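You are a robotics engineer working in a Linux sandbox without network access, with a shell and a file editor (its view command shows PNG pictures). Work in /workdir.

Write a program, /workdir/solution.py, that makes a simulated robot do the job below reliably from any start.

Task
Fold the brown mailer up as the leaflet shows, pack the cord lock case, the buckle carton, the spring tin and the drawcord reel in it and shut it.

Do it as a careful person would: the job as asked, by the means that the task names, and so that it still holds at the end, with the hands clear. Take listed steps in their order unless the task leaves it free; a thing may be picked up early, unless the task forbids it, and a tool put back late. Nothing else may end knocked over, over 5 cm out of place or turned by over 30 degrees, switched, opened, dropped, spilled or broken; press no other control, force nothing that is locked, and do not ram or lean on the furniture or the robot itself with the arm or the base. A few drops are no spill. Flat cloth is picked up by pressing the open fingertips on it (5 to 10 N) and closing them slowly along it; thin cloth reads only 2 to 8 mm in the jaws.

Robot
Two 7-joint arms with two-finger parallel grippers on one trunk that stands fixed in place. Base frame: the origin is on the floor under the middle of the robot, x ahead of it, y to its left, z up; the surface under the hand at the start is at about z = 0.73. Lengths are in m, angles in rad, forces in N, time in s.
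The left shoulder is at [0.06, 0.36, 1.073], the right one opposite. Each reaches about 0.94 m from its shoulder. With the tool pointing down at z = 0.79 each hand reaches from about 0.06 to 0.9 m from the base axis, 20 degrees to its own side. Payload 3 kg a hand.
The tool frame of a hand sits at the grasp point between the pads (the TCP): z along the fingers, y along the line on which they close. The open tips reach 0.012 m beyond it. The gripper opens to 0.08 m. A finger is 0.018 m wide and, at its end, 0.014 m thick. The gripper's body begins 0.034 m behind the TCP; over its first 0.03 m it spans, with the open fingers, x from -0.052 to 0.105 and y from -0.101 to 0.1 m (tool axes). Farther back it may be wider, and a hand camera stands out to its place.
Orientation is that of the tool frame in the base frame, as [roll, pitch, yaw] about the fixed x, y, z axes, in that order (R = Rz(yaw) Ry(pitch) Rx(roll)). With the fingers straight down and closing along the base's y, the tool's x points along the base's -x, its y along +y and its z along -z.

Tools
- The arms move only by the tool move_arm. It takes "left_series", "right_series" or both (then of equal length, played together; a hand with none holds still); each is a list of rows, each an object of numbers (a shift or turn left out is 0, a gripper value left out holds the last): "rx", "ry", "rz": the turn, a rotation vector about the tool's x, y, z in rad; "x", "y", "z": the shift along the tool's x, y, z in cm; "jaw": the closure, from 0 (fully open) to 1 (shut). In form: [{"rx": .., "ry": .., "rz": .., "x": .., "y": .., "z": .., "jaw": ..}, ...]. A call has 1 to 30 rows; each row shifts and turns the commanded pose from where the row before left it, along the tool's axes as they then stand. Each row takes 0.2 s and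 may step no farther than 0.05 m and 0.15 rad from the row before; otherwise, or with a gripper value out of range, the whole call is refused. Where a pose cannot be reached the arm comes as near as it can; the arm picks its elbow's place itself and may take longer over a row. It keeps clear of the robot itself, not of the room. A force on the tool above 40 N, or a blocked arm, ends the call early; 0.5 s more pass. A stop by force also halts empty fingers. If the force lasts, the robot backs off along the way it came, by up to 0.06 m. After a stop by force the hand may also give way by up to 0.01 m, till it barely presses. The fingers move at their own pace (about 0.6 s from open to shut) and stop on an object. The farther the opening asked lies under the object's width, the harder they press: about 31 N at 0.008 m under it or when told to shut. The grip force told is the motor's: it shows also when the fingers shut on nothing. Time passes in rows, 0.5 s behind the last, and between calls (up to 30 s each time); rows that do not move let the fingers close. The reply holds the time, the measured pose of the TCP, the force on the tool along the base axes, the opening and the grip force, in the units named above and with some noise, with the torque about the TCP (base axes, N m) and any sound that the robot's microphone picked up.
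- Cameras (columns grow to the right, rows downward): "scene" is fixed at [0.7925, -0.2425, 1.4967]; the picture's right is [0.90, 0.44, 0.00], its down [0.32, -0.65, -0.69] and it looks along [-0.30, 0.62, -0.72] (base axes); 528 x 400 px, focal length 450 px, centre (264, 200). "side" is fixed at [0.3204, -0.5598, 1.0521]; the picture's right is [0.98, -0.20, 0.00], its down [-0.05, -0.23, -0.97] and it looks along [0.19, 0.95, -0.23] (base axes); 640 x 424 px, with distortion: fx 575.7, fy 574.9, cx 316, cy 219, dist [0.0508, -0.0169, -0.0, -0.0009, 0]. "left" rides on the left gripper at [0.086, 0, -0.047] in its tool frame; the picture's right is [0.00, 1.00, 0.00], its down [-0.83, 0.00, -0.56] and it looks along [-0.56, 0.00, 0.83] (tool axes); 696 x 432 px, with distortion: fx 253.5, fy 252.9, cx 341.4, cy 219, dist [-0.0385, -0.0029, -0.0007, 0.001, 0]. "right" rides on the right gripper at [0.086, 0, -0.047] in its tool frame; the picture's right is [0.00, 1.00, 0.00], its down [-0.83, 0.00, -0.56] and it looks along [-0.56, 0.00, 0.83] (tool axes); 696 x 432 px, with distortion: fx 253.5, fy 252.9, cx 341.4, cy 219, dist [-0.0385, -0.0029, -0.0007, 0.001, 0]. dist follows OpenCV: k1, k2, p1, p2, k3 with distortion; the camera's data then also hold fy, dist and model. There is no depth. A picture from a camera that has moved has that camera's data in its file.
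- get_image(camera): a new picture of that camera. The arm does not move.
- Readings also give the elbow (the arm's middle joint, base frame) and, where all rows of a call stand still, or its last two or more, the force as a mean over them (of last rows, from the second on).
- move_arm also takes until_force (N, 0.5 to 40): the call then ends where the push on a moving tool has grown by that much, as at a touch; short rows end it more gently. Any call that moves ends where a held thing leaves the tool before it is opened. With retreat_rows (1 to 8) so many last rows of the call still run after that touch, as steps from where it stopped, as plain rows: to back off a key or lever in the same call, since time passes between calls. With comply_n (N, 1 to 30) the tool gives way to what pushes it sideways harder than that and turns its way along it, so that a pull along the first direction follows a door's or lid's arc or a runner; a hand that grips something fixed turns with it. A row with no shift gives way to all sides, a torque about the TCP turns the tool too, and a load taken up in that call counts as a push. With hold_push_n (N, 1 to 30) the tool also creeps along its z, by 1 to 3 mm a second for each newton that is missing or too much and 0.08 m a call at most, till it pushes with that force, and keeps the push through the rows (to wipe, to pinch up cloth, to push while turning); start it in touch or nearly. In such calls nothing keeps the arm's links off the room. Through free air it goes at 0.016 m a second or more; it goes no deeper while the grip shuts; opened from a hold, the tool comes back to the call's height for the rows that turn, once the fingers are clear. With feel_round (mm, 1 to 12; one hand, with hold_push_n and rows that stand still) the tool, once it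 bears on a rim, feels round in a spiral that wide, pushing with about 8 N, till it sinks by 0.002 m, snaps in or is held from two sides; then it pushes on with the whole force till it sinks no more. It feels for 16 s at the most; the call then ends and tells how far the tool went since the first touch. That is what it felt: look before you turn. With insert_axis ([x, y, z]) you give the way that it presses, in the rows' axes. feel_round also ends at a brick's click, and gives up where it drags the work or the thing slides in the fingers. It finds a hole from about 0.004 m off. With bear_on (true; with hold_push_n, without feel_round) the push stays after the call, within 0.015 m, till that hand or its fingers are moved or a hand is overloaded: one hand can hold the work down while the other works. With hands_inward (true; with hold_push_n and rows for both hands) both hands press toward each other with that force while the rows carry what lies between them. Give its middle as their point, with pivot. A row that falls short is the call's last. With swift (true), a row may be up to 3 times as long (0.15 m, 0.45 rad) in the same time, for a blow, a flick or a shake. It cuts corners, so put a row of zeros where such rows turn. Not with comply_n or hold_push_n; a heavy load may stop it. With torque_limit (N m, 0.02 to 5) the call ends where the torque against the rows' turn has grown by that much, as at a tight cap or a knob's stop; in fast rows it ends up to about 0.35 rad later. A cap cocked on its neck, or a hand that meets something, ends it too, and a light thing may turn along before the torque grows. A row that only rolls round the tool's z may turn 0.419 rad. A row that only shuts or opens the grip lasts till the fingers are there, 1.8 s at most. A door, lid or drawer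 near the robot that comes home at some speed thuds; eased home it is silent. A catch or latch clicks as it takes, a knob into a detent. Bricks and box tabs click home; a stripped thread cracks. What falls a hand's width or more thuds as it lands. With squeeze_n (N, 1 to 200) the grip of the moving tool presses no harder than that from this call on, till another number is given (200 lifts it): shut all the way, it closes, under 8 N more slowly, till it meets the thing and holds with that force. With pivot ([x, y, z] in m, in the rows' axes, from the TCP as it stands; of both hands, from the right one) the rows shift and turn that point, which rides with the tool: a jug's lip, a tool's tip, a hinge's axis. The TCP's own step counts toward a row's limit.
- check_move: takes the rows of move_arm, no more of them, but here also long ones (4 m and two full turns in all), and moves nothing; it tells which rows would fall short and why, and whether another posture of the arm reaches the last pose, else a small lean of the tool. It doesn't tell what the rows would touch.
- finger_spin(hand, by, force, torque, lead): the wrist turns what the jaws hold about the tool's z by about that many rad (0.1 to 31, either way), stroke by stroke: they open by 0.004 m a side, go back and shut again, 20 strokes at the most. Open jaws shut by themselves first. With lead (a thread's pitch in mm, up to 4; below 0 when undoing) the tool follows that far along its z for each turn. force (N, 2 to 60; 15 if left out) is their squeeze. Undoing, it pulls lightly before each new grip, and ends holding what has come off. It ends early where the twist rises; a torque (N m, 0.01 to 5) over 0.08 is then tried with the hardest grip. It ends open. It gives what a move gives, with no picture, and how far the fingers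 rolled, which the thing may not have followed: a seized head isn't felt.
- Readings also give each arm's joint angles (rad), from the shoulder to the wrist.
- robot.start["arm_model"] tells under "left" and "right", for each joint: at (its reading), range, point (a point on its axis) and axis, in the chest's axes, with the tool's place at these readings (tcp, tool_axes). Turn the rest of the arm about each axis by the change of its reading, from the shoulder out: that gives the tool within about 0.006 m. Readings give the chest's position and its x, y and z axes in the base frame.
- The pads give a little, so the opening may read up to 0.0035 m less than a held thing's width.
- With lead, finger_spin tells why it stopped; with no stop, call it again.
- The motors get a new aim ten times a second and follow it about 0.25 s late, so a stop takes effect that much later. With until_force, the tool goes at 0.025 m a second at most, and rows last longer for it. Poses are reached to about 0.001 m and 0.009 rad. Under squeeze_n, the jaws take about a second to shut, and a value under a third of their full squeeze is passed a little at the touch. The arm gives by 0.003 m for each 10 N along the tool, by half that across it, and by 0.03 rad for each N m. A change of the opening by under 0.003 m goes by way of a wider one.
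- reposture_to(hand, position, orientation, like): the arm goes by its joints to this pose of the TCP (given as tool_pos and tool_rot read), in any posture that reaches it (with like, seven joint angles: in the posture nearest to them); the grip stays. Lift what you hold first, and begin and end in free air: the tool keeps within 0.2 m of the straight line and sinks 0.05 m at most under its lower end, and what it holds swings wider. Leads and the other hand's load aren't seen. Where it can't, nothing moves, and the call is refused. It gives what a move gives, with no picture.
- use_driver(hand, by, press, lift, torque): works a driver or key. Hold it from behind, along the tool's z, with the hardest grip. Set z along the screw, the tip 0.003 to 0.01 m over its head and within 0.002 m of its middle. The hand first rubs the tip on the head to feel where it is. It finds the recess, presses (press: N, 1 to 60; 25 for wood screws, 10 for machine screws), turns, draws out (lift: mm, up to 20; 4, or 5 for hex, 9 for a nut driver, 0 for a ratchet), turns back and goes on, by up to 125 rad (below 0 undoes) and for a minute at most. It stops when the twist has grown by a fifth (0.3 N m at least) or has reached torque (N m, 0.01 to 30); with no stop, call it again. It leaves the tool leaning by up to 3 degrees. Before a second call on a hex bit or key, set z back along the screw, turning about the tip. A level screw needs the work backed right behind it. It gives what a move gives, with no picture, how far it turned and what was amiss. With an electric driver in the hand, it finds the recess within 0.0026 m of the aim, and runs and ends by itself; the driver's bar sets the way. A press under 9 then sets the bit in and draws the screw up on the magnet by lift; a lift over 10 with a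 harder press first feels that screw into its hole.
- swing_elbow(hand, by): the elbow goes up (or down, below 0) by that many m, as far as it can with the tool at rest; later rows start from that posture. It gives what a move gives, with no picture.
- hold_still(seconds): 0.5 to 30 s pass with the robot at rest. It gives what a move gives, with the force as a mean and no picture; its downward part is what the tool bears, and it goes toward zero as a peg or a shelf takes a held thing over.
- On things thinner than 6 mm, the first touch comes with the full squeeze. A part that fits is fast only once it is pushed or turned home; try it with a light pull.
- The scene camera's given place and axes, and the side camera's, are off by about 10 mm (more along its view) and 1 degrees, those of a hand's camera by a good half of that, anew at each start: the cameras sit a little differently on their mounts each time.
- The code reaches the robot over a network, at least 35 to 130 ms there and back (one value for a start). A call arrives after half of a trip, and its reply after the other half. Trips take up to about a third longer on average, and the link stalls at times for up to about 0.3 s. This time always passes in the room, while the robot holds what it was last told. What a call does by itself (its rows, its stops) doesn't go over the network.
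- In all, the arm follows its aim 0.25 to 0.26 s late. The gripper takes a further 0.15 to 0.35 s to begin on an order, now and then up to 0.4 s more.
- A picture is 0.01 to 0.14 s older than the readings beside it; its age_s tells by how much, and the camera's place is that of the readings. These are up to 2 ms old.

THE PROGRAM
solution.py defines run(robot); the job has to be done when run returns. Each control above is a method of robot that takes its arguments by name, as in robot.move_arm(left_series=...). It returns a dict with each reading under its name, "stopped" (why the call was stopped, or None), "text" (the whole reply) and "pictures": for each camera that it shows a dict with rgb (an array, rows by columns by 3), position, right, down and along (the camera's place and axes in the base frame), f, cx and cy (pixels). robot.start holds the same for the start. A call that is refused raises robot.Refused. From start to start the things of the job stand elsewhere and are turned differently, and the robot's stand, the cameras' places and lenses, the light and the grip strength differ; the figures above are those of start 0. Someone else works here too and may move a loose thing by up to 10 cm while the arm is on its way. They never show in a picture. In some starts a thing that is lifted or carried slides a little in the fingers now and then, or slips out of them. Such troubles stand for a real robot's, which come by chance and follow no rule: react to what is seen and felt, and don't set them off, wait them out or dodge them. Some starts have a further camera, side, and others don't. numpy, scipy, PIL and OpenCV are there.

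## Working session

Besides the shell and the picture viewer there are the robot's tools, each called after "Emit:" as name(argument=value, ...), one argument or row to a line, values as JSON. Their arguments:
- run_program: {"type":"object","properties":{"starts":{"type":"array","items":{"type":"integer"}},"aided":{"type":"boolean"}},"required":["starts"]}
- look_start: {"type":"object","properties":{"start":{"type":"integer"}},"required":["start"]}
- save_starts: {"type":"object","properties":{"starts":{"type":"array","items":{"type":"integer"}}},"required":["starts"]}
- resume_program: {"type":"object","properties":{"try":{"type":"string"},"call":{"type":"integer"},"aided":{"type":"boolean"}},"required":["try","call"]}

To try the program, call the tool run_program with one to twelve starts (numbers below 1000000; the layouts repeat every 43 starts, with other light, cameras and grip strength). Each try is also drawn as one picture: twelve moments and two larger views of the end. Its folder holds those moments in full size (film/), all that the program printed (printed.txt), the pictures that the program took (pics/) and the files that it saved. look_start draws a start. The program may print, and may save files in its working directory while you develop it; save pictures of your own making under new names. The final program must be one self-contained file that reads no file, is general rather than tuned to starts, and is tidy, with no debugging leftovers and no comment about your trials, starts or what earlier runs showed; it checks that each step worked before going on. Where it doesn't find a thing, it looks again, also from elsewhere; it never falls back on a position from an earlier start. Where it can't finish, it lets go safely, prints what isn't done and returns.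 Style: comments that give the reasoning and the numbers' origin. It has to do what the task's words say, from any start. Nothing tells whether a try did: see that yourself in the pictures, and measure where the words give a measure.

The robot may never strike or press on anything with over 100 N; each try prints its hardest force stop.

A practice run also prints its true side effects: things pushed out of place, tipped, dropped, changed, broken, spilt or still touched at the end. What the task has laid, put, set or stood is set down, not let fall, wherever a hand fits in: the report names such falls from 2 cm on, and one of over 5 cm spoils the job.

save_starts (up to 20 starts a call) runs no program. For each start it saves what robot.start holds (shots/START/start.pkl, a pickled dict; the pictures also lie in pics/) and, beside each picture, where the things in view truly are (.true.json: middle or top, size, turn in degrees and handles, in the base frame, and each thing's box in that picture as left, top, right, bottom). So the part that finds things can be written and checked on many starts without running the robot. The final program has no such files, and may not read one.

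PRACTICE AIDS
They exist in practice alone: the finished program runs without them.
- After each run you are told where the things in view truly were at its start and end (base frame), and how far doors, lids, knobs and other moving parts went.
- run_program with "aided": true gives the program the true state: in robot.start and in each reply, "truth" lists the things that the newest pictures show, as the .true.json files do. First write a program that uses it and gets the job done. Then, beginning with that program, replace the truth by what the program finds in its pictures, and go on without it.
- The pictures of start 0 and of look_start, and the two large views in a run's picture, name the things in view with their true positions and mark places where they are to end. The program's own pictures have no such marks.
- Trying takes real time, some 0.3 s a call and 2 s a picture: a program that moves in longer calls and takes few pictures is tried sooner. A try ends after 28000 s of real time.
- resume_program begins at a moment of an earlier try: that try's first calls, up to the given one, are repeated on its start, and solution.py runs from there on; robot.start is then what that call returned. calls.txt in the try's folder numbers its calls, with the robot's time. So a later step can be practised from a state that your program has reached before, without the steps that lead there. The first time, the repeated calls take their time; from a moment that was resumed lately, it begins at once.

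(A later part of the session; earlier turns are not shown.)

Emit:
run_program(
  starts=[1,3,4,8,10,14,18,22],
  aided=true,
)

```text
start 1: the program ran to its end; ended at 569 s after 273 calls; force stops 0; side effects: none; picture: runs/053_start1/film.png
truly, at the start (base frame, m): brown mailer middle [0.407, 0.123, 0.731], turned -76.0 degrees; cord lock case middle [0.71, 0.515, 0.741], turned -104.0 degrees; brown mailer inside top [0.411, 0.124, 0.733], turned -76.0 degrees; buckle carton middle [0.647, 0.332, 0.74], turned 173.0 degrees; spring tin middle [0.52, 0.343, 0.74], turned -155.0 degrees; drawcord reel middle [0.427, 0.523, 0.74], turned 56.0 degrees; brown mailer right back ear middle [0.516, 0.033, 0.731], turned to 0.0 degrees (shut 90.0, open 0.0); brown mailer back wall middle [0.489, 0.144, 0.731], turned to -0.0 degrees (shut 90.0, open 0.0); brown mailer right lid wing middle [0.596, 0.065, 0.731], turned to 0.0 degrees (shut 90.0, open 0.0); brown mailer right outer wall middle [0.438, 0.004, 0.731], turned to -0.0 degrees (shut 90.0, open 0.0); brown mailer right wall top middle [0.446, -0.027, 0.731], turned to 0.0 degrees (shut 90.0, open 0.0); brown mailer lid middle [0.569, 0.165, 0.731], turned to -0.0 degrees (shut 90.0, open 0.0); brown mailer right inner wall middle [0.454, -0.058, 0.731], turned to 0.0 degrees (shut 90.0, open 0.0); brown mailer right front ear middle [0.355, -0.009, 0.731], turned to -0.0 degrees (shut 90.0, open 0.0); brown mailer tuck flap middle [0.646, 0.185, 0.731], turned to -0.0 degrees (shut 90.0, open 0.0); brown mailer front wall middle [0.326, 0.102, 0.731], turned to 0.0 degrees (shut 90.0, open 0.0)
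truly, at the end (base frame, m): brown mailer middle [0.488, 0.077, 0.731], turned -88.0 degrees; cord lock case middle [0.709, 0.473, 0.741], turned 180.0 degrees; brown mailer inside top [0.492, 0.077, 0.733], turned -88.0 degrees; buckle carton middle [0.647, 0.332, 0.74], turned 173.0 degrees; spring tin middle [0.52, 0.343, 0.74], turned -155.0 degrees; drawcord reel middle [0.427, 0.523, 0.74], turned 56.0 degrees; brown mailer tuck flap middle [0.584, 0.08, 0.918], turned to 0.7 degrees (shut 90.0, open 0.0); brown mailer left lid wing middle [0.565, 0.183, 0.842], turned to -1.2 degrees (shut 90.0, open 0.0); brown mailer right lid wing middle [0.571, -0.024, 0.842], turned to 0.9 degrees (shut 90.0, open 0.0); brown mailer lid middle [0.568, 0.079, 0.841], turned to 0.9 degrees (shut 90.0, open 0.0); brown mailer right inner wall middle [0.492, -0.029, 0.797], turned to 63.2 degrees (shut 90.0, open 0.0); brown mailer left inner wall middle [0.483, 0.244, 0.788], turned to 0.6 degrees (shut 90.0, open 0.0); brown mailer right wall top middle [0.493, -0.053, 0.78], turned to 36.6 degrees (shut 90.0, open 0.0); brown mailer right front ear middle [0.445, -0.024, 0.766], turned to 68.2 degrees (shut 90.0, open 0.0); brown mailer left back ear middle [0.524, 0.174, 0.764], turned to 74.5 degrees (shut 90.0, open 0.0); brown mailer left wall top middle [0.484, 0.219, 0.769], turned to 0.4 degrees (shut 90.0, open 0.0)
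truly, parts that move: brown mailer right back ear turns from 90 (shut) to 0 (open) degrees: 0 at the start, -2.7 to 141.9 on the way, 76.3 at the end; brown mailer back wall turns from 90 (shut) to 0 (open) degrees: -0 at the start, -0.1 to 136.3 on the way, 77.1 at the end; brown mailer right lid wing turns from 90 (shut) to 0 (open) degrees: 0 at the start, -0.8 to 3.4 on the way, 0.9 at the end; brown mailer right outer wall turns from 90 (shut) to 0 (open) degrees: -0 at the start, -1.2 to 93.3 on the way, 50.7 at the end; brown mailer right wall top turns from 90 (shut) to 0 (open) degrees: 0 at the start, -1.2 to 98.3 on the way, 36.6 at the end; brown mailer lid turns from 90 (shut) to 0 (open) degrees: -0 at the start, -0.9 to 9.1 on the way, 0.9 at the end; brown mailer right inner wall turns from 90 (shut) to 0 (open) degrees: 0 at the start, 0 to 106.7 on the way, 63.2 at the end; brown mailer right front ear turns from 90 (shut) to 0 (open) degrees: -0 at the start, -0 to 97.2 on the way, 68.2 at the end
  swing r cost 3.1 [ 0.6 -0.   0.1  2.2  0.   1.   0.6] 
[263] LOOK r 0.98 err(0.8,1.0) 0.5 lbe73(-10) lfe73(+6) rbe73(-3) rfe73(+5) rO46(-5) rP48(+11) rI56(-7)
[264]     approach:881 r [116 -22 102] e [-1.  -1.3 -0.2] F [-0.1  0.3  0.8] w 79.8 | rbe=85 B=89? rO=46 rP=37 L=3 rI=63 rfe=68 F=65? lbe=83 lO=36? lfe=68? M(-1,-1,1) y-0 t0 q [ 0.6  0.3  0.1  2.3 -0.   0.5  0.7]
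[265]     push_curled:1620 r [ 57 -22  64] e [ 1.4 -0.8  0.7] F [ 0.8  0.5 -0.1] w 79.7 | rbe=89 B=89? rO=86 rP=40 L=3 rI=63 rfe=87 F=64 lbe=83? lO=36? lfe=68? M(-1,-1,2) y-0 t0 q [ 0.7  0.5  0.1  2.2 -0.1  0.5  0.8]
[266]     push_curled:1621 r [ 72 -22  47] e [-0.8 -0.3  0.3] F [-0.9  2.2  2.8] w 59.6 | rbe=89 B=89? rO=82 rP=25 L=3 rI=88 rfe=86 F=64 lbe=83? lO=36? lfe=68? M(-1,-1,1) y-0 t0 q [ 0.7  0.5  0.1  2.2 -0.1  0.4  0.8]
[267]     seat_wall:1641 r [ 87 -22  34] e [-8.3  0.2  5.2] F [-17.4   4.1   7.1] w 56.3 | rbe=89 B=87 rO=85 rP=12 L=4 rI=105 rfe=87 F=64 lbe=83? lO=36? lfe=68? M(7,-1,1) y3 t0 q [ 0.6  0.5  0.1  2.2 -0.1  0.4  0.7]
[268]     seat_wall:1642 r [ 88 -22  32] e [-8.6  0.5  6. ] F [-19.2   3.7   7.7] w 56.6 | rbe=89 B=87 rO=86 rP=12 L=4 rI=107 rfe=87 F=64 lbe=83? lO=36? lfe=68? M(7,-1,1) y3 t0 q [ 0.6  0.5  0.1  2.2 -0.1  0.4  0.7]
[269]     seat_wall:1645 r [ 88 -22  32] e [-6.2  0.7  3. ] F [-15.2   5.2   2.6] w 54.6 | rbe=89 B=86 rO=87 rP=20 L=4 rI=102 rfe=88 F=64 lbe=83? lO=36? lW=-3 lfe=68? M(11,-1,3) y4 t1 q [ 0.7  0.6  0.   2.2 -0.1  0.4  0.7]
rolling in the right wall: the right inner wall is jammed
[270]     release:896 l [-116   51  210] e [-1.9 -0.8 -0.2] F [ 0.5 -0.3  0. ] w 50.2 | rbe=89 B=83 rO=88 rP=19 L=4? rI=105 rfe=88 F=64 lbe=83? lO=36? lfe=68? M(18,-1,4) y4 t1 q [ 1.1  0.1 -0.9  2.4  1.2  1.   0.8]
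[271]     let_go:905 l [-116   51  289] e [-0.2 -0.1  0.6] F [ 0.8 -0.1 -0.5] w 50.2 | rbe=89 B=82 rO=88 rP=21 rI=106 rfe=89 F=64 lbe=83? lO=36? lfe=68? M(16,-2,8) y4 t4 q [ 1.  -0.1 -0.7  2.3 -0.1  0.9  2. ]
[272]     release:896 r [ 88 -22 107] e [-0.4  0.3  0.8] F [ 0.1  0.2 -0.4] w 66.5 | rbe=76 B=77 rO=51 rP=37 rI=63 rfe=68 F=64 lbe=83? lO=36? lfe=68? M(-1,-0,1) y1 t0 q [ 0.6  0.4  0.1  2.3 -0.   0.5  0.7]
[273]     let_go:905 r [ 88 -22 289] e [-1.6  0.8  0.4] F [-1.1  0.  -0.2] w 66.5 | rbe=76? B=77? rO=51? rP=37 rI=63 rfe=68 F=64? lbe=74 lO=36? lfe=68? M(-1,-0,1) y1 t0 q [0.6 0.  0.1 2.2 0.  0.9 0.7]
Not done: rolling in the right wall
[273] === end t=569 real 906 rbe=76? B=77? rO=51? rP=37 rI=63 rfe=68 F=64? lbe=74 lO=36? lfe=68? M(1,0,1) y1 t0

start 3: the program ran to its end; ended at 599 s after 297 calls; force stops 0; side effects: none; picture: runs/053_start3/film.png
truly, at the start (base frame, m): brown mailer middle [0.573, 0.222, 0.731], turned 127.0 degrees; cord lock case middle [0.57, 0.44, 0.741], turned 166.0 degrees; brown mailer inside top [0.57, 0.22, 0.733], turned 127.0 degrees; buckle carton middle [0.432, 0.491, 0.74], turned 53.0 degrees; spring tin middle [0.711, 0.405, 0.74], turned -156.0 degrees; drawcord reel middle [0.668, 0.574, 0.74], turned 146.0 degrees; brown mailer right inner wall middle [0.462, 0.372, 0.731], turned to 0.0 degrees (shut 90.0, open 0.0); brown mailer tuck flap middle [0.375, 0.075, 0.731], turned to -0.0 degrees (shut 90.0, open 0.0); brown mailer right wall top middle [0.481, 0.346, 0.731], turned to 0.0 degrees (shut 90.0, open 0.0); brown mailer lid middle [0.439, 0.122, 0.731], turned to -0.0 degrees (shut 90.0, open 0.0); brown mailer left lid wing middle [0.5, 0.039, 0.731], turned to 0.0 degrees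 (shut 90.0, open 0.0); brown mailer right back ear middle [0.438, 0.264, 0.731], turned to 0.0 degrees (shut 90.0, open 0.0); brown mailer right outer wall middle [0.5, 0.32, 0.731], turned to -0.0 degrees (shut 90.0, open 0.0); liner ring middle [0.475, -0.115, 0.75], turned -90.0 degrees; brown mailer right lid wing middle [0.377, 0.205, 0.731], turned to 0.0 degrees (shut 90.0, open 0.0); brown mailer back wall middle [0.505, 0.172, 0.731], turned to -0.0 degrees (shut 90.0, open 0.0)
truly, at the end (base frame, m): brown mailer middle [0.488, 0.185, 0.732], turned -89.0 degrees; cord lock case middle [0.59, 0.472, 0.741], turned -165.0 degrees; brown mailer inside top [0.492, 0.185, 0.734], turned -89.0 degrees; buckle carton middle [0.432, 0.491, 0.74], turned 53.0 degrees; spring tin middle [0.711, 0.405, 0.74], turned -156.0 degrees; drawcord reel middle [0.668, 0.574, 0.74], turned 146.0 degrees; brown mailer right inner wall middle [0.489, 0.086, 0.796], turned to 63.0 degrees (shut 90.0, open 0.0); brown mailer right wall top middle [0.49, 0.058, 0.784], turned to 44.6 degrees (shut 90.0, open 0.0); brown mailer right front ear middle [0.443, 0.087, 0.768], turned to 70.8 degrees (shut 90.0, open 0.0); brown mailer right outer wall middle [0.49, 0.075, 0.757], turned to 53.5 degrees (shut 90.0, open 0.0); brown mailer right back ear middle [0.527, 0.091, 0.765], turned to 78.5 degrees (shut 90.0, open 0.0); brown mailer right lid wing middle [0.564, 0.084, 0.845], turned to -1.2 degrees (shut 90.0, open 0.0); brown mailer front wall middle [0.42, 0.185, 0.758], turned to 64.7 degrees (shut 90.0, open 0.0); brown mailer lid middle [0.562, 0.187, 0.843], turned to 4.5 degrees (shut 90.0, open 0.0); brown mailer back wall middle [0.549, 0.186, 0.761], turned to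 78.4 degrees (shut 90.0, open 0.0); brown mailer tuck flap middle [0.571, 0.188, 0.921], turned to 0.5 degrees (shut 90.0, open 0.0)
truly, parts that move: brown mailer right inner wall turns from 90 (shut) to 0 (open) degrees: 0 at the start, 0 to 111.7 on the way, 63 at the end; brown mailer tuck flap turns from 90 (shut) to 0 (open) degrees: -0 at the start, -0 to 2.3 on the way, 0.5 at the end; brown mailer right wall top turns from 90 (shut) to 0 (open) degrees: 0 at the start, -0.6 to 97.9 on the way, 44.6 at the end; brown mailer lid turns from 90 (shut) to 0 (open) degrees: -0 at the start, -0 to 13.4 on the way, 4.5 at the end; brown mailer left lid wing turns from 90 (shut) to 0 (open) degrees: 0 at the start, -3.8 to 0.7 on the way, -0.4 at the end; brown mailer right back ear turns from 90 (shut) to 0 (open) degrees: 0 at the start, -1.2 to 145.3 on the way, 78.5 at the end; brown mailer right outer wall turns from 90 (shut) to 0 (open) degrees: -0 at the start, -0.3 to 92.1 on the way, 53.5 at the end; brown mailer right lid wing turns from 90 (shut) to 0 (open) degrees: 0 at the start, -2 to 0.2 on the way, -1.2 at the end
  2.2  0.9  1.   0.9]
[286]     hold_lid:1463 l [-74  79 153] e [-0.5  0.3  2. ] F [1.1 0.2 6.6] w 2.9 | rI=63? rP=44? L=5 rbe=77? rO=51? B=78 lbe=75 lO=26 F=65? rfe=68? lfe=67 M(0,0,2) y0 t0 q [-0.1  0.3  0.1  2.2  0.9  1.   0.9]
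[287]     hold_lid:1464 l [-74  77 153] e [-0.6  0.5  1.6] F [-0.5  1.4  6.7] w 2.9 | rI=63? rP=44? L=3 rbe=77? rO=51? B=79 lbe=75 lO=26 F=65? rfe=68? lfe=67 M(-0,-2,1) y0 t0 q [-0.1  0.3  0.1  2.2  0.9  1.   0.9]
[288]     roll_right:1722 l [-74  52 153] e [-0.2  2.2  4. ] F [ 0.9  1.1 12.5] w 2.6 | rI=63? rP=44? L=6 rbe=77? rO=51? B=86 lbe=75 lO=25 F=65? rfe=68? lfe=67 M(-0,-2,2) y0 t0 q [-0.2  0.2  0.2  2.4  1.1  0.9  0.7]
[289]    swing r cost 3.4 [ 1.   0.2 -0.2  2.   0.   1.   0.8] 
[290] LOOK r 0.98 err(-0.1,0.7) 0.5 lfe73(+6) rbe73(-4) rfe73(+5) rO47(-4) rP52(+8) rI52(-11)
[291]     approach:881 r [116 -22 102] e [0.6 1.  1. ] F [-0.  -0.6  0.5] w 79.4 | rI=63 rP=44 L=5 rbe=83 rO=46 B=86? lbe=75 lO=25? F=65? rfe=67 lfe=67? M(0,-1,2) y-0 t0 q [ 0.9  0.5 -0.1  2.1  0.1  0.6  0.7]
[292]     push_curled:1620 r [ 57 -22  64] e [ 0.4 -1.  -0.2] F [ 1.1 -0.  -0.8] w 79.9 | rI=63 rP=44 L=5 rbe=89 rO=87 B=86 lbe=75? lO=25? F=64 rfe=88 lfe=67? M(-1,-1,2) y-0 t0 q [ 0.9  0.7 -0.1  1.9  0.1  0.6  0.8]
[293]     push_curled:1621 r [ 72 -22  47] e [-0.2 -0.6  0.3] F [ 0.1 -0.   2.8] w 50.0 | rI=90 rP=39 L=5 rbe=89 rO=88 B=86? lbe=75? lO=25? F=64 rfe=88 lfe=67? M(-2,-1,1) y-0 t0 q [ 0.9  0.7 -0.1  1.9  0.1  0.6  0.8]
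[294]     seat_wall:1641 r [ 78 -22  46] e [0. 0. 0.] F [-11.7  -0.9  18.3] w 33.7 | rI=110 rP=28 L=5 rbe=89 rO=89 B=86? lbe=75? lO=25? F=64 rfe=89 lfe=67? M(0,-1,1) y1 t0 q [ 0.9  0.7 -0.1  1.9  0.1  0.5  0.8]
rolling in the right wall: the right hand fell short
[295]     release:896 l [-116   51  210] e [0.7 0.4 0.7] F [-0.1  0.6  0.1] w 50.6 | rI=110 rP=28 L=5? rbe=89 rO=90 B=82 lbe=75? lO=25? F=64 rfe=89 lfe=67? M(2,-2,1) y1 t0 q [-0.2  0.1  0.1  2.4  1.   1.   0.8]
[296]     let_go:905 l [-116   51  292] e [0.4 0.9 0.5] F [-0.1  0.3  0.7] w 50.6 | rI=110 rP=28 L=5 rbe=89 rO=90 B=82 lbe=75? lO=25? F=65 rfe=89 lfe=67? M(3,-2,1) y1 t0 q [-0.2 -0.1  0.3  2.3  0.   0.9  1.7]
[297]     release:896 r [ 86 -22 108] e [0. 0. 0.] F [-0.6 -0.2  0.5] w 49.9 | rI=63 rP=44 L=4 rbe=80 rO=58 B=79 lbe=75? lO=25? F=65 rfe=73 lfe=67? M(-2,-1,5) y1 t2 q [ 0.9  0.5 -0.1  2.   0.1  0.6  0.8]
Not done: rolling in the right wall
[297] === end t=599 real 925 rI=63 rP=44 L=4 rbe=80 rO=58 B=79 lbe=75? lO=25? F=65 rfe=73 lfe=67? M(-1,-2,5) y1 t2

start 4: the program ran to its end; ended at 376 s after 206 calls; force stops 0; side effects: sample box flap is still touched; picture: runs/053_start4/film.png
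truly, at the start (base frame, m): brown mailer middle [0.5, 0.119, 0.731], turned -157.0 degrees; cord lock case middle [0.672, 0.325, 0.741], turned -88.0 degrees; brown mailer inside top [0.501, 0.115, 0.733], turned -157.0 degrees; buckle carton middle [0.426, 0.284, 0.74], turned 79.0 degrees; spring tin middle [0.731, 0.405, 0.74], turned -178.0 degrees; drawcord reel middle [0.593, 0.369, 0.74], turned 145.0 degrees; brown mailer right outer wall middle [0.387, 0.071, 0.731], turned to -0.0 degrees (shut 90.0, open 0.0); brown mailer right back ear middle [0.427, -0.002, 0.731], turned to 0.0 degrees (shut 90.0, open 0.0); brown mailer right wall top middle [0.357, 0.058, 0.731], turned to -0.0 degrees (shut 90.0, open 0.0); brown mailer right inner wall middle [0.328, 0.046, 0.731], turned to -0.0 degrees (shut 90.0, open 0.0); brown mailer right front ear middle [0.362, 0.151, 0.731], turned to -0.0 degrees (shut 90.0, open 0.0); brown mailer back wall middle [0.533, 0.041, 0.731], turned to -0.0 degrees (shut 90.0, open 0.0); brown mailer right lid wing middle [0.47, -0.076, 0.731], turned to 0.0 degrees (shut 90.0, open 0.0); brown mailer front wall middle [0.467, 0.196, 0.731], turned to 0.0 degrees (shut 90.0, open 0.0); brown mailer lid middle [0.565, -0.035, 0.731], turned to -0.0 degrees (shut 90.0, open 0.0); brown mailer left back ear middle [0.637, 0.087, 0.731], turned to 0.0 degrees (shut 90.0, open 0.0)
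truly, at the end (base frame, m): brown mailer middle [0.417, 0.027, 0.731], turned -89.0 degrees; cord lock case middle [0.672, 0.325, 0.741], turned -88.0 degrees; brown mailer inside top [0.421, 0.027, 0.733], turned -89.0 degrees; buckle carton middle [0.405, 0.318, 0.74], turned 13.0 degrees; spring tin middle [0.731, 0.405, 0.74], turned -178.0 degrees; drawcord reel middle [0.593, 0.369, 0.74], turned 145.0 degrees; brown mailer tuck flap middle [0.466, 0.028, 0.868], turned to 4.1 degrees (shut 90.0, open 0.0); brown mailer lid middle [0.503, 0.029, 0.798], turned to 97.8 degrees (shut 90.0, open 0.0); brown mailer right lid wing middle [0.505, -0.074, 0.799], turned to -1.0 degrees (shut 90.0, open 0.0); brown mailer left lid wing middle [0.501, 0.132, 0.799], turned to -1.0 degrees (shut 90.0, open 0.0); brown mailer back wall middle [0.5, 0.029, 0.741], turned to 18.8 degrees (shut 90.0, open 0.0); brown mailer front wall middle [0.352, 0.026, 0.759], turned to 70.7 degrees (shut 90.0, open 0.0); brown mailer right back ear middle [0.5, -0.085, 0.74], turned to 0.2 degrees (shut 90.0, open 0.0); brown mailer right front ear middle [0.354, -0.088, 0.758], turned to -0.0 degrees (shut 90.0, open 0.0); brown mailer right outer wall middle [0.419, -0.095, 0.732], turned to 0.1 degrees (shut 90.0, open 0.0); brown mailer left back ear middle [0.496, 0.143, 0.74], turned to 0.1 degrees (shut 90.0, open 0.0)
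truly, parts that move: brown mailer right outer wall turns from 90 (shut) to 0 (open) degrees: -0 at the start, -1.5 to 0.2 on the way, 0.1 at the end; brown mailer right back ear turns from 90 (shut) to 0 (open) degrees: 0 at the start, 0 to 0.2 on the way, 0.2 at the end; brown mailer right wall top turns from 90 (shut) to 0 (open) degrees: -0 at the start, -1.2 to -0 on the way, -0.9 at the end; brown mailer right inner wall turns from 90 (shut) to 0 (open) degrees: -0 at the start, -0 to 1.4 on the way, 0.8 at the end; brown mailer right front ear turns from 90 (shut) to 0 (open) degrees: -0 at the start, -0 to -0 on the way, -0 at the end; brown mailer back wall turns from 90 (shut) to 0 (open) degrees: -0 at the start, -0.1 to 35.3 on the way, 18.8 at the end; brown mailer right lid wing turns from 90 (shut) to 0 (open) degrees: 0 at the start, -5.3 to 0.1 on the way, -1 at the end; brown mailer front wall turns from 90 (shut) to 0 (open) degrees: 0 at the start, 0 to 124.5 on the way, 70.7 at the end
y0 t0 q [ 0.3 -0.3  0.2  2.6  0.1  0.8 -1.1]
[189]     swing:769 l [ 12 -31 258] e [ 0.7  0.2 -1.9] F [-1.  -0.2 -0.4] w 50.5 | B=19 F=71 L=84 T=4 M(3,-73,1) y1 t0 q [ 0.8  0.  -0.1  2.3  0.   0.8  0.7]
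[190]    swing l cost 0.5 [ 0.4 -0.3 -0.1  2.5 -0.   1.  -1.3] 
[191]    swing r cost 0.2 [ 0.5 -0.2 -0.1  2.4 -0.   1.  -1.1] 
[193] LOOK lr 0.99 err(-0.8,-0.3) -0.1 F71(+0) L87(+4) B16(-3) R-0(-0)
[194]    swing r cost 0.4 [ 0.5 -0.3  0.1  2.6  0.   0.8 -1.1] 
[195] LOOK r 0.95 err(0.4,-0.2) -0.1 
[196]     approach:881 r [168   0  55] e [0.2 0.6 1.4] F [-0.3 -0.8 -0.4] w 79.5 | B=19 F=71 L=84 T=4? M(-0,0,1) y0 t0 q [ 0.4  0.3  0.2  2.6  1.2  0.2 -2.2]
[197]     raise_back:1415 r [168   0  20] e [ 0.7 -0.4  0.7] F [-0.1  0.  -1. ] w 79.5 | B=19 F=71 L=84 T=4? M(-0,0,1) y0 t0 q [ 0.3  0.4  0.3  2.5  1.4  0.1 -2.4]
[198]     raise_back:1416 r [168   0   6] e [ 1.  -0.5 11.3] F [ 1.6 -4.7 35.1] w 79.7 | B=19 F=71 L=83 T=4? M(-0,0,2) y0 t0 q [ 0.3  0.5  0.3  2.5  1.4  0.1 -2.4]
[199]    swing l cost 3.0 [ 0.8  0.2 -0.2  2.   0.   0.9  0.7] 
[200] LOOK l 0.87 err(-0.1,0.5) 0.2 
[201]     approach:881 l [ 30 100 244] e [1.2 0.3 1.1] F [-0.1  0.5 -0.4] w 0.1 | B=19? F=71 L=83 T=4 M(0,-1,2) y-0 t0 q [ 0.6  0.5 -0.1  1.6  0.3  1.6  0.5]
[202]     raise_back:1424 l [ 20  70 185] e [ 0.5 -0.6  0.6] F [-0.3  0.   0.1] w 0.1 | B=19? F=71? L=87 T=4 M(0,-1,2) y-0 t0 q [ 0.6  0.5 -0.1  1.8  0.4  1.4  0.4]
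[203] NOTE ['left hand out of reach, approached as far as the arm can: row 4 (row 4: the arm would meet the other arm; short by 0.01 m and 0.0 rad)']
[203]     raise_back:1425 l [ 10  40 174] e [0. 0. 0.] F [ 0.6  0.5 -0.3] w 0.1 | B=19? F=71? L=98 T=4 M(0,-1,2) y-0 t0 q [ 0.7  0.4 -0.1  1.9  0.4  1.3  0.4]
raising the back wall: the left hand fell short
[204] NOTE ['left hand out of reach, approached as far as the arm can: row 1 (row 1: the arm would meet the other arm; short by 0.005 m and 0.0 rad)']
[204]     release:896 l [ 11  39 174] e [0. 0. 0.] F [ 0.2 -0.1  1.3] w 49.9 | B=19? F=71? L=98 T=4 M(0,-1,2) y-0 t0 q [ 0.7  0.4 -0.1  1.9  0.4  1.3  0.4]
[205]     release:896 r [187  -1  89] e [  0.6   0.2 -12.8] F [-0.1 -0.4 -0.3] w 79.7 | B=19? F=71? L=98 T=4 M(-0,0,1) y0 t0 q [ 0.3  0.2  0.2  2.6  1.1  0.2 -2.1]
[206]     let_go:905 r [187  -1 258] e [ -0.2   1.3 -11.6] F [ 1.2 -0.3  0. ] w 79.7 | B=19 F=71 L=98 T=4 M(-0,0,1) y0 t0 q [ 0.3 -0.3  0.2  2.6  0.1  0.8 -1.1]
Not done: raising the back wall
[206] === end t=376 real 487 B=19 F=71 L=98 T=4 M(0,-1,1) y-0 t0

start 8: the program ran to its end; ended at 145 s after 65 calls; force stops 0; side effects: none; picture: runs/053_start8/film.png
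truly, at the start (base frame, m): brown mailer middle [0.416, 0.18, 0.731], turned -114.0 degrees; cord lock case middle [0.704, 0.323, 0.741], turned 119.0 degrees; brown mailer inside top [0.419, 0.178, 0.733], turned -114.0 degrees; buckle carton middle [0.596, 0.391, 0.74], turned 163.0 degrees; spring tin middle [0.56, 0.487, 0.74], turned -5.0 degrees; drawcord reel middle [0.635, 0.507, 0.74], turned 32.0 degrees; brown mailer right back ear middle [0.444, 0.041, 0.731], turned to 0.0 degrees (shut 90.0, open 0.0); brown mailer right outer wall middle [0.365, 0.068, 0.731], turned to -0.0 degrees (shut 90.0, open 0.0); brown mailer right wall top middle [0.352, 0.039, 0.731], turned to 0.0 degrees (shut 90.0, open 0.0); brown mailer left front ear middle [0.387, 0.318, 0.731], turned to -0.0 degrees (shut 90.0, open 0.0); brown mailer right inner wall middle [0.339, 0.01, 0.731], turned to 0.0 degrees (shut 90.0, open 0.0); brown mailer right lid wing middle [0.526, 0.016, 0.731], turned to 0.0 degrees (shut 90.0, open 0.0); brown mailer back wall middle [0.493, 0.145, 0.731], turned to -0.0 degrees (shut 90.0, open 0.0); brown mailer right front ear middle [0.293, 0.11, 0.731], turned to -0.0 degrees (shut 90.0, open 0.0); brown mailer left inner wall middle [0.492, 0.35, 0.731], turned to 0.0 degrees (shut 90.0, open 0.0); brown mailer left wall top middle [0.479, 0.321, 0.731], turned to 0.0 degrees (shut 90.0, open 0.0)
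truly, at the end (base frame, m): brown mailer middle [0.417, 0.179, 0.732], turned -113.0 degrees; cord lock case middle [0.704, 0.323, 0.741], turned 119.0 degrees; brown mailer inside top [0.42, 0.178, 0.733], turned -113.0 degrees; buckle carton middle [0.596, 0.391, 0.74], turned 163.0 degrees; spring tin middle [0.56, 0.487, 0.74], turned -5.0 degrees; drawcord reel middle [0.635, 0.507, 0.74], turned 32.0 degrees; brown mailer left back ear middle [0.538, 0.252, 0.732], turned to 0.1 degrees (shut 90.0, open 0.0); brown mailer back wall middle [0.495, 0.146, 0.732], turned to -0.0 degrees (shut 90.0, open 0.0); brown mailer left outer wall middle [0.465, 0.292, 0.732], turned to 0.2 degrees (shut 90.0, open 0.0); brown mailer left lid wing middle [0.612, 0.208, 0.732], turned to 0.1 degrees (shut 90.0, open 0.0); brown mailer lid middle [0.571, 0.114, 0.732], turned to 0.0 degrees (shut 90.0, open 0.0); brown mailer left wall top middle [0.477, 0.322, 0.732], turned to -0.0 degrees (shut 90.0, open 0.0); brown mailer left front ear middle [0.395, 0.312, 0.754], turned to 0.0 degrees (shut 90.0, open 0.0); brown mailer front wall middle [0.35, 0.207, 0.755], turned to 53.7 degrees (shut 90.0, open 0.0); brown mailer left inner wall middle [0.49, 0.351, 0.732], turned to -0.0 degrees (shut 90.0, open 0.0); brown mailer right back ear middle [0.449, 0.041, 0.732], turned to 0.1 degrees (shut 90.0, open 0.0)
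truly, parts that move: brown mailer right back ear turns from 90 (shut) to 0 (open) degrees: 0 at the start, 0 to 0.1 on the way, 0.1 at the end; brown mailer right outer wall turns from 90 (shut) to 0 (open) degrees: -0 at the start, -0 to 0.2 on the way, 0.1 at the end; brown mailer right wall top turns from 90 (shut) to 0 (open) degrees: 0 at the start, 0 to 0 on the way, -0 at the end; brown mailer left front ear turns from 90 (shut) to 0 (open) degrees: -0 at the start, -0 to -0 on the way, 0 at the end; brown mailer right inner wall turns from 90 (shut) to 0 (open) degrees: 0 at the start, 0 to 0 on the way, -0 at the end; brown mailer right lid wing turns from 90 (shut) to 0 (open) degrees: 0 at the start, 0 to 0.1 on the way, 0.1 at the end; brown mailer back wall turns from 90 (shut) to 0 (open) degrees: -0 at the start, -0 to 1.1 on the way, -0 at the end; brown mailer right front ear turns from 90 (shut) to 0 (open) degrees: -0 at the start, -0 to -0 on the way, -0 at the end
.4 -0.2] w 72.3 | F=54 M(-99,-73,2) y-23 t0 q [-1.3  0.1  1.7  2.5 -0.2  0.7  1.7]
[50]    swing l cost 0.7 [ 0.3 -0.3 -0.1  2.5 -0.   1.  -1.4] 
[51]    swing r cost 0.4 [ 0.6 -0.2 -0.1  2.3 -0.   1.  -1. ] 
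[53] LOOK lr 0.81 err(0.7,0.4) -0.0 
[54]    swing l cost 10.8 [-0.3 -0.   0.7  2.5  0.   0.7  1.5] DIFFERS [-0.1 -0.   0.5  2.5  0.   0.7  1.6]
[55] LOOK l 0.76 err(0.4,0.2) 0.1 
[56]     approach:881 l [-30  66  50] e [-0.5 -0.5 -0.4] F [ 0.3 -0.1 -0.2] w 58.7 | F=54 M(-0,-0,2) y-0 t0 q [-0.3  0.5  0.6  2.4  0.4  0.4  1. ]
[57]     raise_front:1263 l [-30  66  23] e [-0.5 -1.  -0.7] F [-0.2 -0.4  0.5] w 58.7 | F=54 M(-0,-0,2) y-0 t0 q [-0.3  0.6  0.6  2.4  0.4  0.3  1. ]
[58]     raise_front:1265 l [-30  66  11] e [-0.7 -0.7  6.5] F [ 0.6 -6.  20.2] w 58.7 | F=54 M(-0,-0,1) y-0 t0 q [-0.3  0.6  0.6  2.4  0.4  0.3  1. ]
[59]    swing r cost 18.7 [ 0.1  0.9  1.3  1.9 -1.   1.1 -0.8] 
[60] LOOK r 0.46 err(0.4,0.2) 0.1 
raising the front wall: the mailer does not look as it should
[61]     release:896 l [-55  66  80] e [-0.4 -0.5  0.2] F [0.4 0.2 0.1] w 72.3 | F=54 M(-0,-0,2) y-0 t0 q [-0.4  0.4  0.6  2.4  0.4  0.5  1. ]
[62] NOTE ['the left forearm leant on something, up to 51 N']
[62] STOP stopped in row 1 (left hand): the arm was blocked (forearm on something outside); the commanded pose is now the measured one
[62]     let_go:905 l [-54  66  81] e [0. 0. 0.] F [-0.3  0.2  0.4] w 72.3 | F=54 M(-0,-0,2) y-0 t0 q [-0.9  0.7  1.   2.4 -0.3  0.5  1.5]
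[63] NOTE ['the left forearm leant on something, up to 21 N']
[63]    swing r cost 0.8 [-0.4 -0.9  0.2  2.2  0.1  1.8 -0.3] 
[64] NOTE ['the left forearm leant on something, up to 31 N']
[64] STOP stopped in row 2 (left hand): the arm was blocked; the commanded pose is now the measured one
[64]     swing:769 l [-123    9   82] e [0. 0. 0.] F [ 0.8 -0.   0.7] w 72.3 | F=54 M(-99,-73,2) y-23 t0 q [-0.9  0.6  1.   2.4 -0.3  0.5  1.5]
[64]    swing FAILED left None [[-0.9  0.6  1.   2.4 -0.3  0.5  1.5]]
raising the front wall: stopped in row 2 (left hand): the arm was blocked; the commanded pose is now the measured one
[65] NOTE ['the left forearm leant on something, up to 39 N']
[65] STOP stopped in row 6 (left hand): the arm was blocked; the commanded pose is now the measured one
[65]     release:896 l [-126   10  100] e [0. 0. 0.] F [ 0.3 -0.1  0.5] w 79.9 | F=54 M(-99,-73,2) y-23 t0 q [-0.9  0.6  1.1  2.5 -0.3  0.5  1.5]
Not done: raising the front wall
[65] === end t=145 real 174 F=54 M(-99,-73,2) y-23 t0

start 10: the program ran to its end; ended at 105 s after 60 calls; force stops 2, the hardest at 58 N; side effects: none; picture: runs/053_start10/film.png
truly, at the start (base frame, m): brown mailer middle [0.393, 0.119, 0.731], turned -79.0 degrees; cord lock case middle [0.58, 0.456, 0.741], turned 24.0 degrees; brown mailer inside top [0.397, 0.12, 0.733], turned -79.0 degrees; buckle carton middle [0.49, 0.357, 0.74], turned -107.0 degrees; spring tin middle [0.628, 0.312, 0.74], turned 75.0 degrees; drawcord reel middle [0.435, 0.455, 0.74], turned -148.0 degrees; brown mailer right lid wing middle [0.578, 0.05, 0.731], turned to 0.0 degrees (shut 90.0, open 0.0); brown mailer right back ear middle [0.496, 0.023, 0.731], turned to 0.0 degrees (shut 90.0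, open 0.0); brown mailer lid middle [0.557, 0.151, 0.731], turned to -0.0 degrees (shut 90.0, open 0.0); brown mailer back wall middle [0.476, 0.135, 0.731], turned to -0.0 degrees (shut 90.0, open 0.0); brown mailer tuck flap middle [0.635, 0.167, 0.731], turned to -0.0 degrees (shut 90.0, open 0.0); brown mailer right outer wall middle [0.416, -0.001, 0.731], turned to -0.0 degrees (shut 90.0, open 0.0); brown mailer right wall top middle [0.423, -0.033, 0.731], turned to 0.0 degrees (shut 90.0, open 0.0); brown mailer right inner wall middle [0.429, -0.064, 0.731], turned to 0.0 degrees (shut 90.0, open 0.0); brown mailer left inner wall middle [0.356, 0.302, 0.731], turned to 0.0 degrees (shut 90.0, open 0.0); brown mailer left wall top middle [0.362, 0.271, 0.731], turned to 0.0 degrees (shut 90.0, open 0.0)
truly, at the end (base frame, m): brown mailer middle [0.393, 0.121, 0.732], turned -79.0 degrees; cord lock case middle [0.58, 0.456, 0.741], turned 24.0 degrees; brown mailer inside top [0.397, 0.122, 0.733], turned -79.0 degrees; buckle carton middle [0.49, 0.357, 0.74], turned -107.0 degrees; spring tin middle [0.628, 0.312, 0.74], turned 75.0 degrees; drawcord reel middle [0.435, 0.455, 0.74], turned -148.0 degrees; brown mailer left back ear middle [0.452, 0.25, 0.732], turned to 0.6 degrees (shut 90.0, open 0.0); brown mailer back wall middle [0.476, 0.138, 0.732], turned to -0.0 degrees (shut 90.0, open 0.0); brown mailer left outer wall middle [0.369, 0.241, 0.732], turned to 0.1 degrees (shut 90.0, open 0.0); brown mailer left lid wing middle [0.538, 0.256, 0.732], turned to 0.2 degrees (shut 90.0, open 0.0); brown mailer lid middle [0.558, 0.155, 0.732], turned to 0.0 degrees (shut 90.0, open 0.0); brown mailer left wall top middle [0.363, 0.273, 0.732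], turned to -0.0 degrees (shut 90.0, open 0.0); brown mailer left inner wall middle [0.356, 0.304, 0.732], turned to -0.0 degrees (shut 90.0, open 0.0); brown mailer left front ear middle [0.289, 0.217, 0.732], turned to 0.0 degrees (shut 90.0, open 0.0); brown mailer front wall middle [0.311, 0.105, 0.732], turned to 0.0 degrees (shut 90.0, open 0.0); brown mailer right back ear middle [0.498, 0.026, 0.732], turned to 0.2 degrees (shut 90.0, open 0.0)
truly, parts that move: brown mailer right lid wing turns from 90 (shut) to 0 (open) degrees: 0 at the start, 0 to 0.1 on the way, 0.1 at the end; brown mailer right back ear turns from 90 (shut) to 0 (open) degrees: 0 at the start, 0 to 0.2 on the way, 0.2 at the end; brown mailer lid turns from 90 (shut) to 0 (open) degrees: -0 at the start, -0 to 0.1 on the way, 0 at the end; brown mailer back wall turns from 90 (shut) to 0 (open) degrees: -0 at the start, -0 to -0 on the way, -0 at the end; brown mailer tuck flap turns from 90 (shut) to 0 (open) degrees: -0 at the start, -0 to -0 on the way, -0 at the end; brown mailer right outer wall turns from 90 (shut) to 0 (open) degrees: -0 at the start, -0 to 0.1 on the way, 0 at the end; brown mailer right wall top turns from 90 (shut) to 0 (open) degrees: 0 at the start, 0 to 0 on the way, -0 at the end; brown mailer right inner wall turns from 90 (shut) to 0 (open) degrees: 0 at the start, 0 to 0 on the way, -0 at the end
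 cost 0.3 [ 0.2 -0.3  0.1  2.5  0.   1.  -1.3] 
[38]    swing r cost 0.4 [ 0.5 -0.2 -0.1  2.4 -0.   1.  -1.1] 
[40] LOOK lr 1.00 err(0.5,-0.1) 0.4 
[41]    swing l cost 9.5 [-0.2 -0.1  0.6  2.6  0.1  0.6 -1. ] 
[42] LOOK l 0.99 err(0.1,-0.6) 0.2 
[43]     approach:881 l [-30  66  50] e [ 1.  -0.7 -0.9] F [ 1.8  0.3 -0.1] w 57.8 |  M(-0,1,2) y-0 t0 q [-0.5  0.6  0.9  2.6  0.6 -0.1 -1.7]
[44]     raise_front:1263 l [-30  66  23] e [ 0.1 -0.5 -0.4] F [0.5 0.1 0.4] w 57.8 |  M(-0,1,2) y-0 t0 q [-0.5  0.7  0.8  2.6  0.6 -0.2 -1.7]
[45]     raise_front:1265 l [-30  66  11] e [0.5 0.8 6.6] F [ 3.2 -0.6 17.5] w 57.5 |  M(-0,1,1) y-0 t0 q [-0.5  0.7  0.8  2.6  0.6 -0.2 -1.7]
[46] STOP stopped (left hand): the arm was blocked (hand on something outside); the commanded pose is now the measured one
[46]    swing FAILED right 11.653247720864318 [[ 1.  -0.1 -0.2  2.5 -0.   0.8 -1.7]]
raising the front wall: stopped (left hand): the arm was blocked (hand on something outside); the commanded pose is now the measured one
[47]     release:896 l [-56  67  88] e [ 1.  -0.6  1. ] F [-0.4  0.2 -0.7] w 72.0 |  M(-2,2,2) y-0 t0 q [-0.7  0.4  1.1  2.7  0.6  0.  -1.7]
[48]     let_go:905 l [-56  67 200] e [ 3.5 -3.9 -0.4] F [ 0.1 -0.6 -0.7] w 72.0 |  M(-2,2,2) y-0 t0 q [-0.8 -0.5  1.3  2.6  0.7  0.8 -1.4]
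[49]    swing l cost 0.8 [ 0.4 -0.3 -0.1  2.5 -0.   1.  -1.3] 
[50]    swing r cost 0.3 [ 0.5 -0.2 -0.1  2.4 -0.   1.  -1.1] 
[52] LOOK lr 1.00 err(0.5,-0.5) 0.5 
[53]    swing l cost 9.7 [-0.2 -0.1  0.6  2.6  0.1  0.6 -1. ] 
[54] LOOK l 0.99 err(0.3,-0.4) 0.3 
[55]     approach:881 l [-30  66  50] e [-3.2 -1.1  1. ] F [-0.5  0.8  0.1] w 58.2 |  M(-0,0,2) y-0 t0 q [-0.5  0.6  0.9  2.6  0.7 -0.1 -1.8]
[56]     raise_front:1263 l [-30  66  23] e [-1.4 -0.2 -0.2] F [ 0.4 -0.1  0.3] w 58.2 |  M(-0,0,2) y-0 t0 q [-0.5  0.7  0.9  2.6  0.6 -0.2 -1.8]
[57]     raise_front:1265 l [-30  66  11] e [-0.8 -0.3  6.4] F [-1.7 -1.  20.8] w 58.2 |  M(-0,0,1) y-0 t0 q [-0.5  0.7  0.8  2.6  0.6 -0.2 -1.8]
[58]    swing FAILED right 11.498420511068 [[ 0.5 -0.2 -0.1  2.4 -0.   1.  -1.1]]
raising the front wall: it found no way there; nothing moved
[59]     release:896 l [-55  66  80] e [-0.4  0.7 -0.8] F [ 0.8  1.3 -1. ] w 71.8 |  M(1,-1,2) y-0 t0 q [-0.7  0.5  1.   2.7  0.6 -0.  -1.7]
[60]     let_go:905 l [-55  66 200] e [-2.   2.5  0.2] F [-0.8 -0.5 -0.1] w 71.8 |  M(1,-1,2) y-0 t0 q [-0.9 -0.5  1.3  2.6  0.7  0.8 -1.4]
Not done: raising the front wall
[60] === end t=104 real 131  M(1,-1,2) y-0 t0

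start 14: the program ran to its end; ended at 595 s after 289 calls; force stops 3, the hardest at 45 N; side effects: none; picture: runs/053_start14/film.png
truly, at the start (base frame, m): brown mailer middle [0.445, 0.042, 0.731], turned -105.0 degrees; cord lock case middle [0.594, 0.366, 0.741], turned 161.0 degrees; brown mailer inside top [0.449, 0.041, 0.733], turned -105.0 degrees; buckle carton middle [0.603, 0.237, 0.74], turned -28.0 degrees; spring tin middle [0.689, 0.253, 0.74], turned -149.0 degrees; drawcord reel middle [0.462, 0.468, 0.74], turned 38.0 degrees; brown mailer right back ear middle [0.495, -0.09, 0.731], turned to 0.0 degrees (shut 90.0, open 0.0); brown mailer back wall middle [0.526, 0.02, 0.731], turned to -0.0 degrees (shut 90.0, open 0.0); brown mailer right outer wall middle [0.412, -0.076, 0.731], turned to -0.0 degrees (shut 90.0, open 0.0); brown mailer right wall top middle [0.404, -0.107, 0.731], turned to 0.0 degrees (shut 90.0, open 0.0); brown mailer right lid wing middle [0.58, -0.102, 0.731], turned to 0.0 degrees (shut 90.0, open 0.0); brown mailer right inner wall middle [0.395, -0.138, 0.731], turned to 0.0 degrees (shut 90.0, open 0.0); brown mailer lid middle [0.606, -0.002, 0.731], turned to -0.0 degrees (shut 90.0, open 0.0); brown mailer right front ear middle [0.334, -0.046, 0.731], turned to -0.0 degrees (shut 90.0, open 0.0); brown mailer front wall middle [0.364, 0.064, 0.731], turned to 0.0 degrees (shut 90.0, open 0.0); brown mailer left back ear middle [0.555, 0.13, 0.731], turned to 0.0 degrees (shut 90.0, open 0.0)
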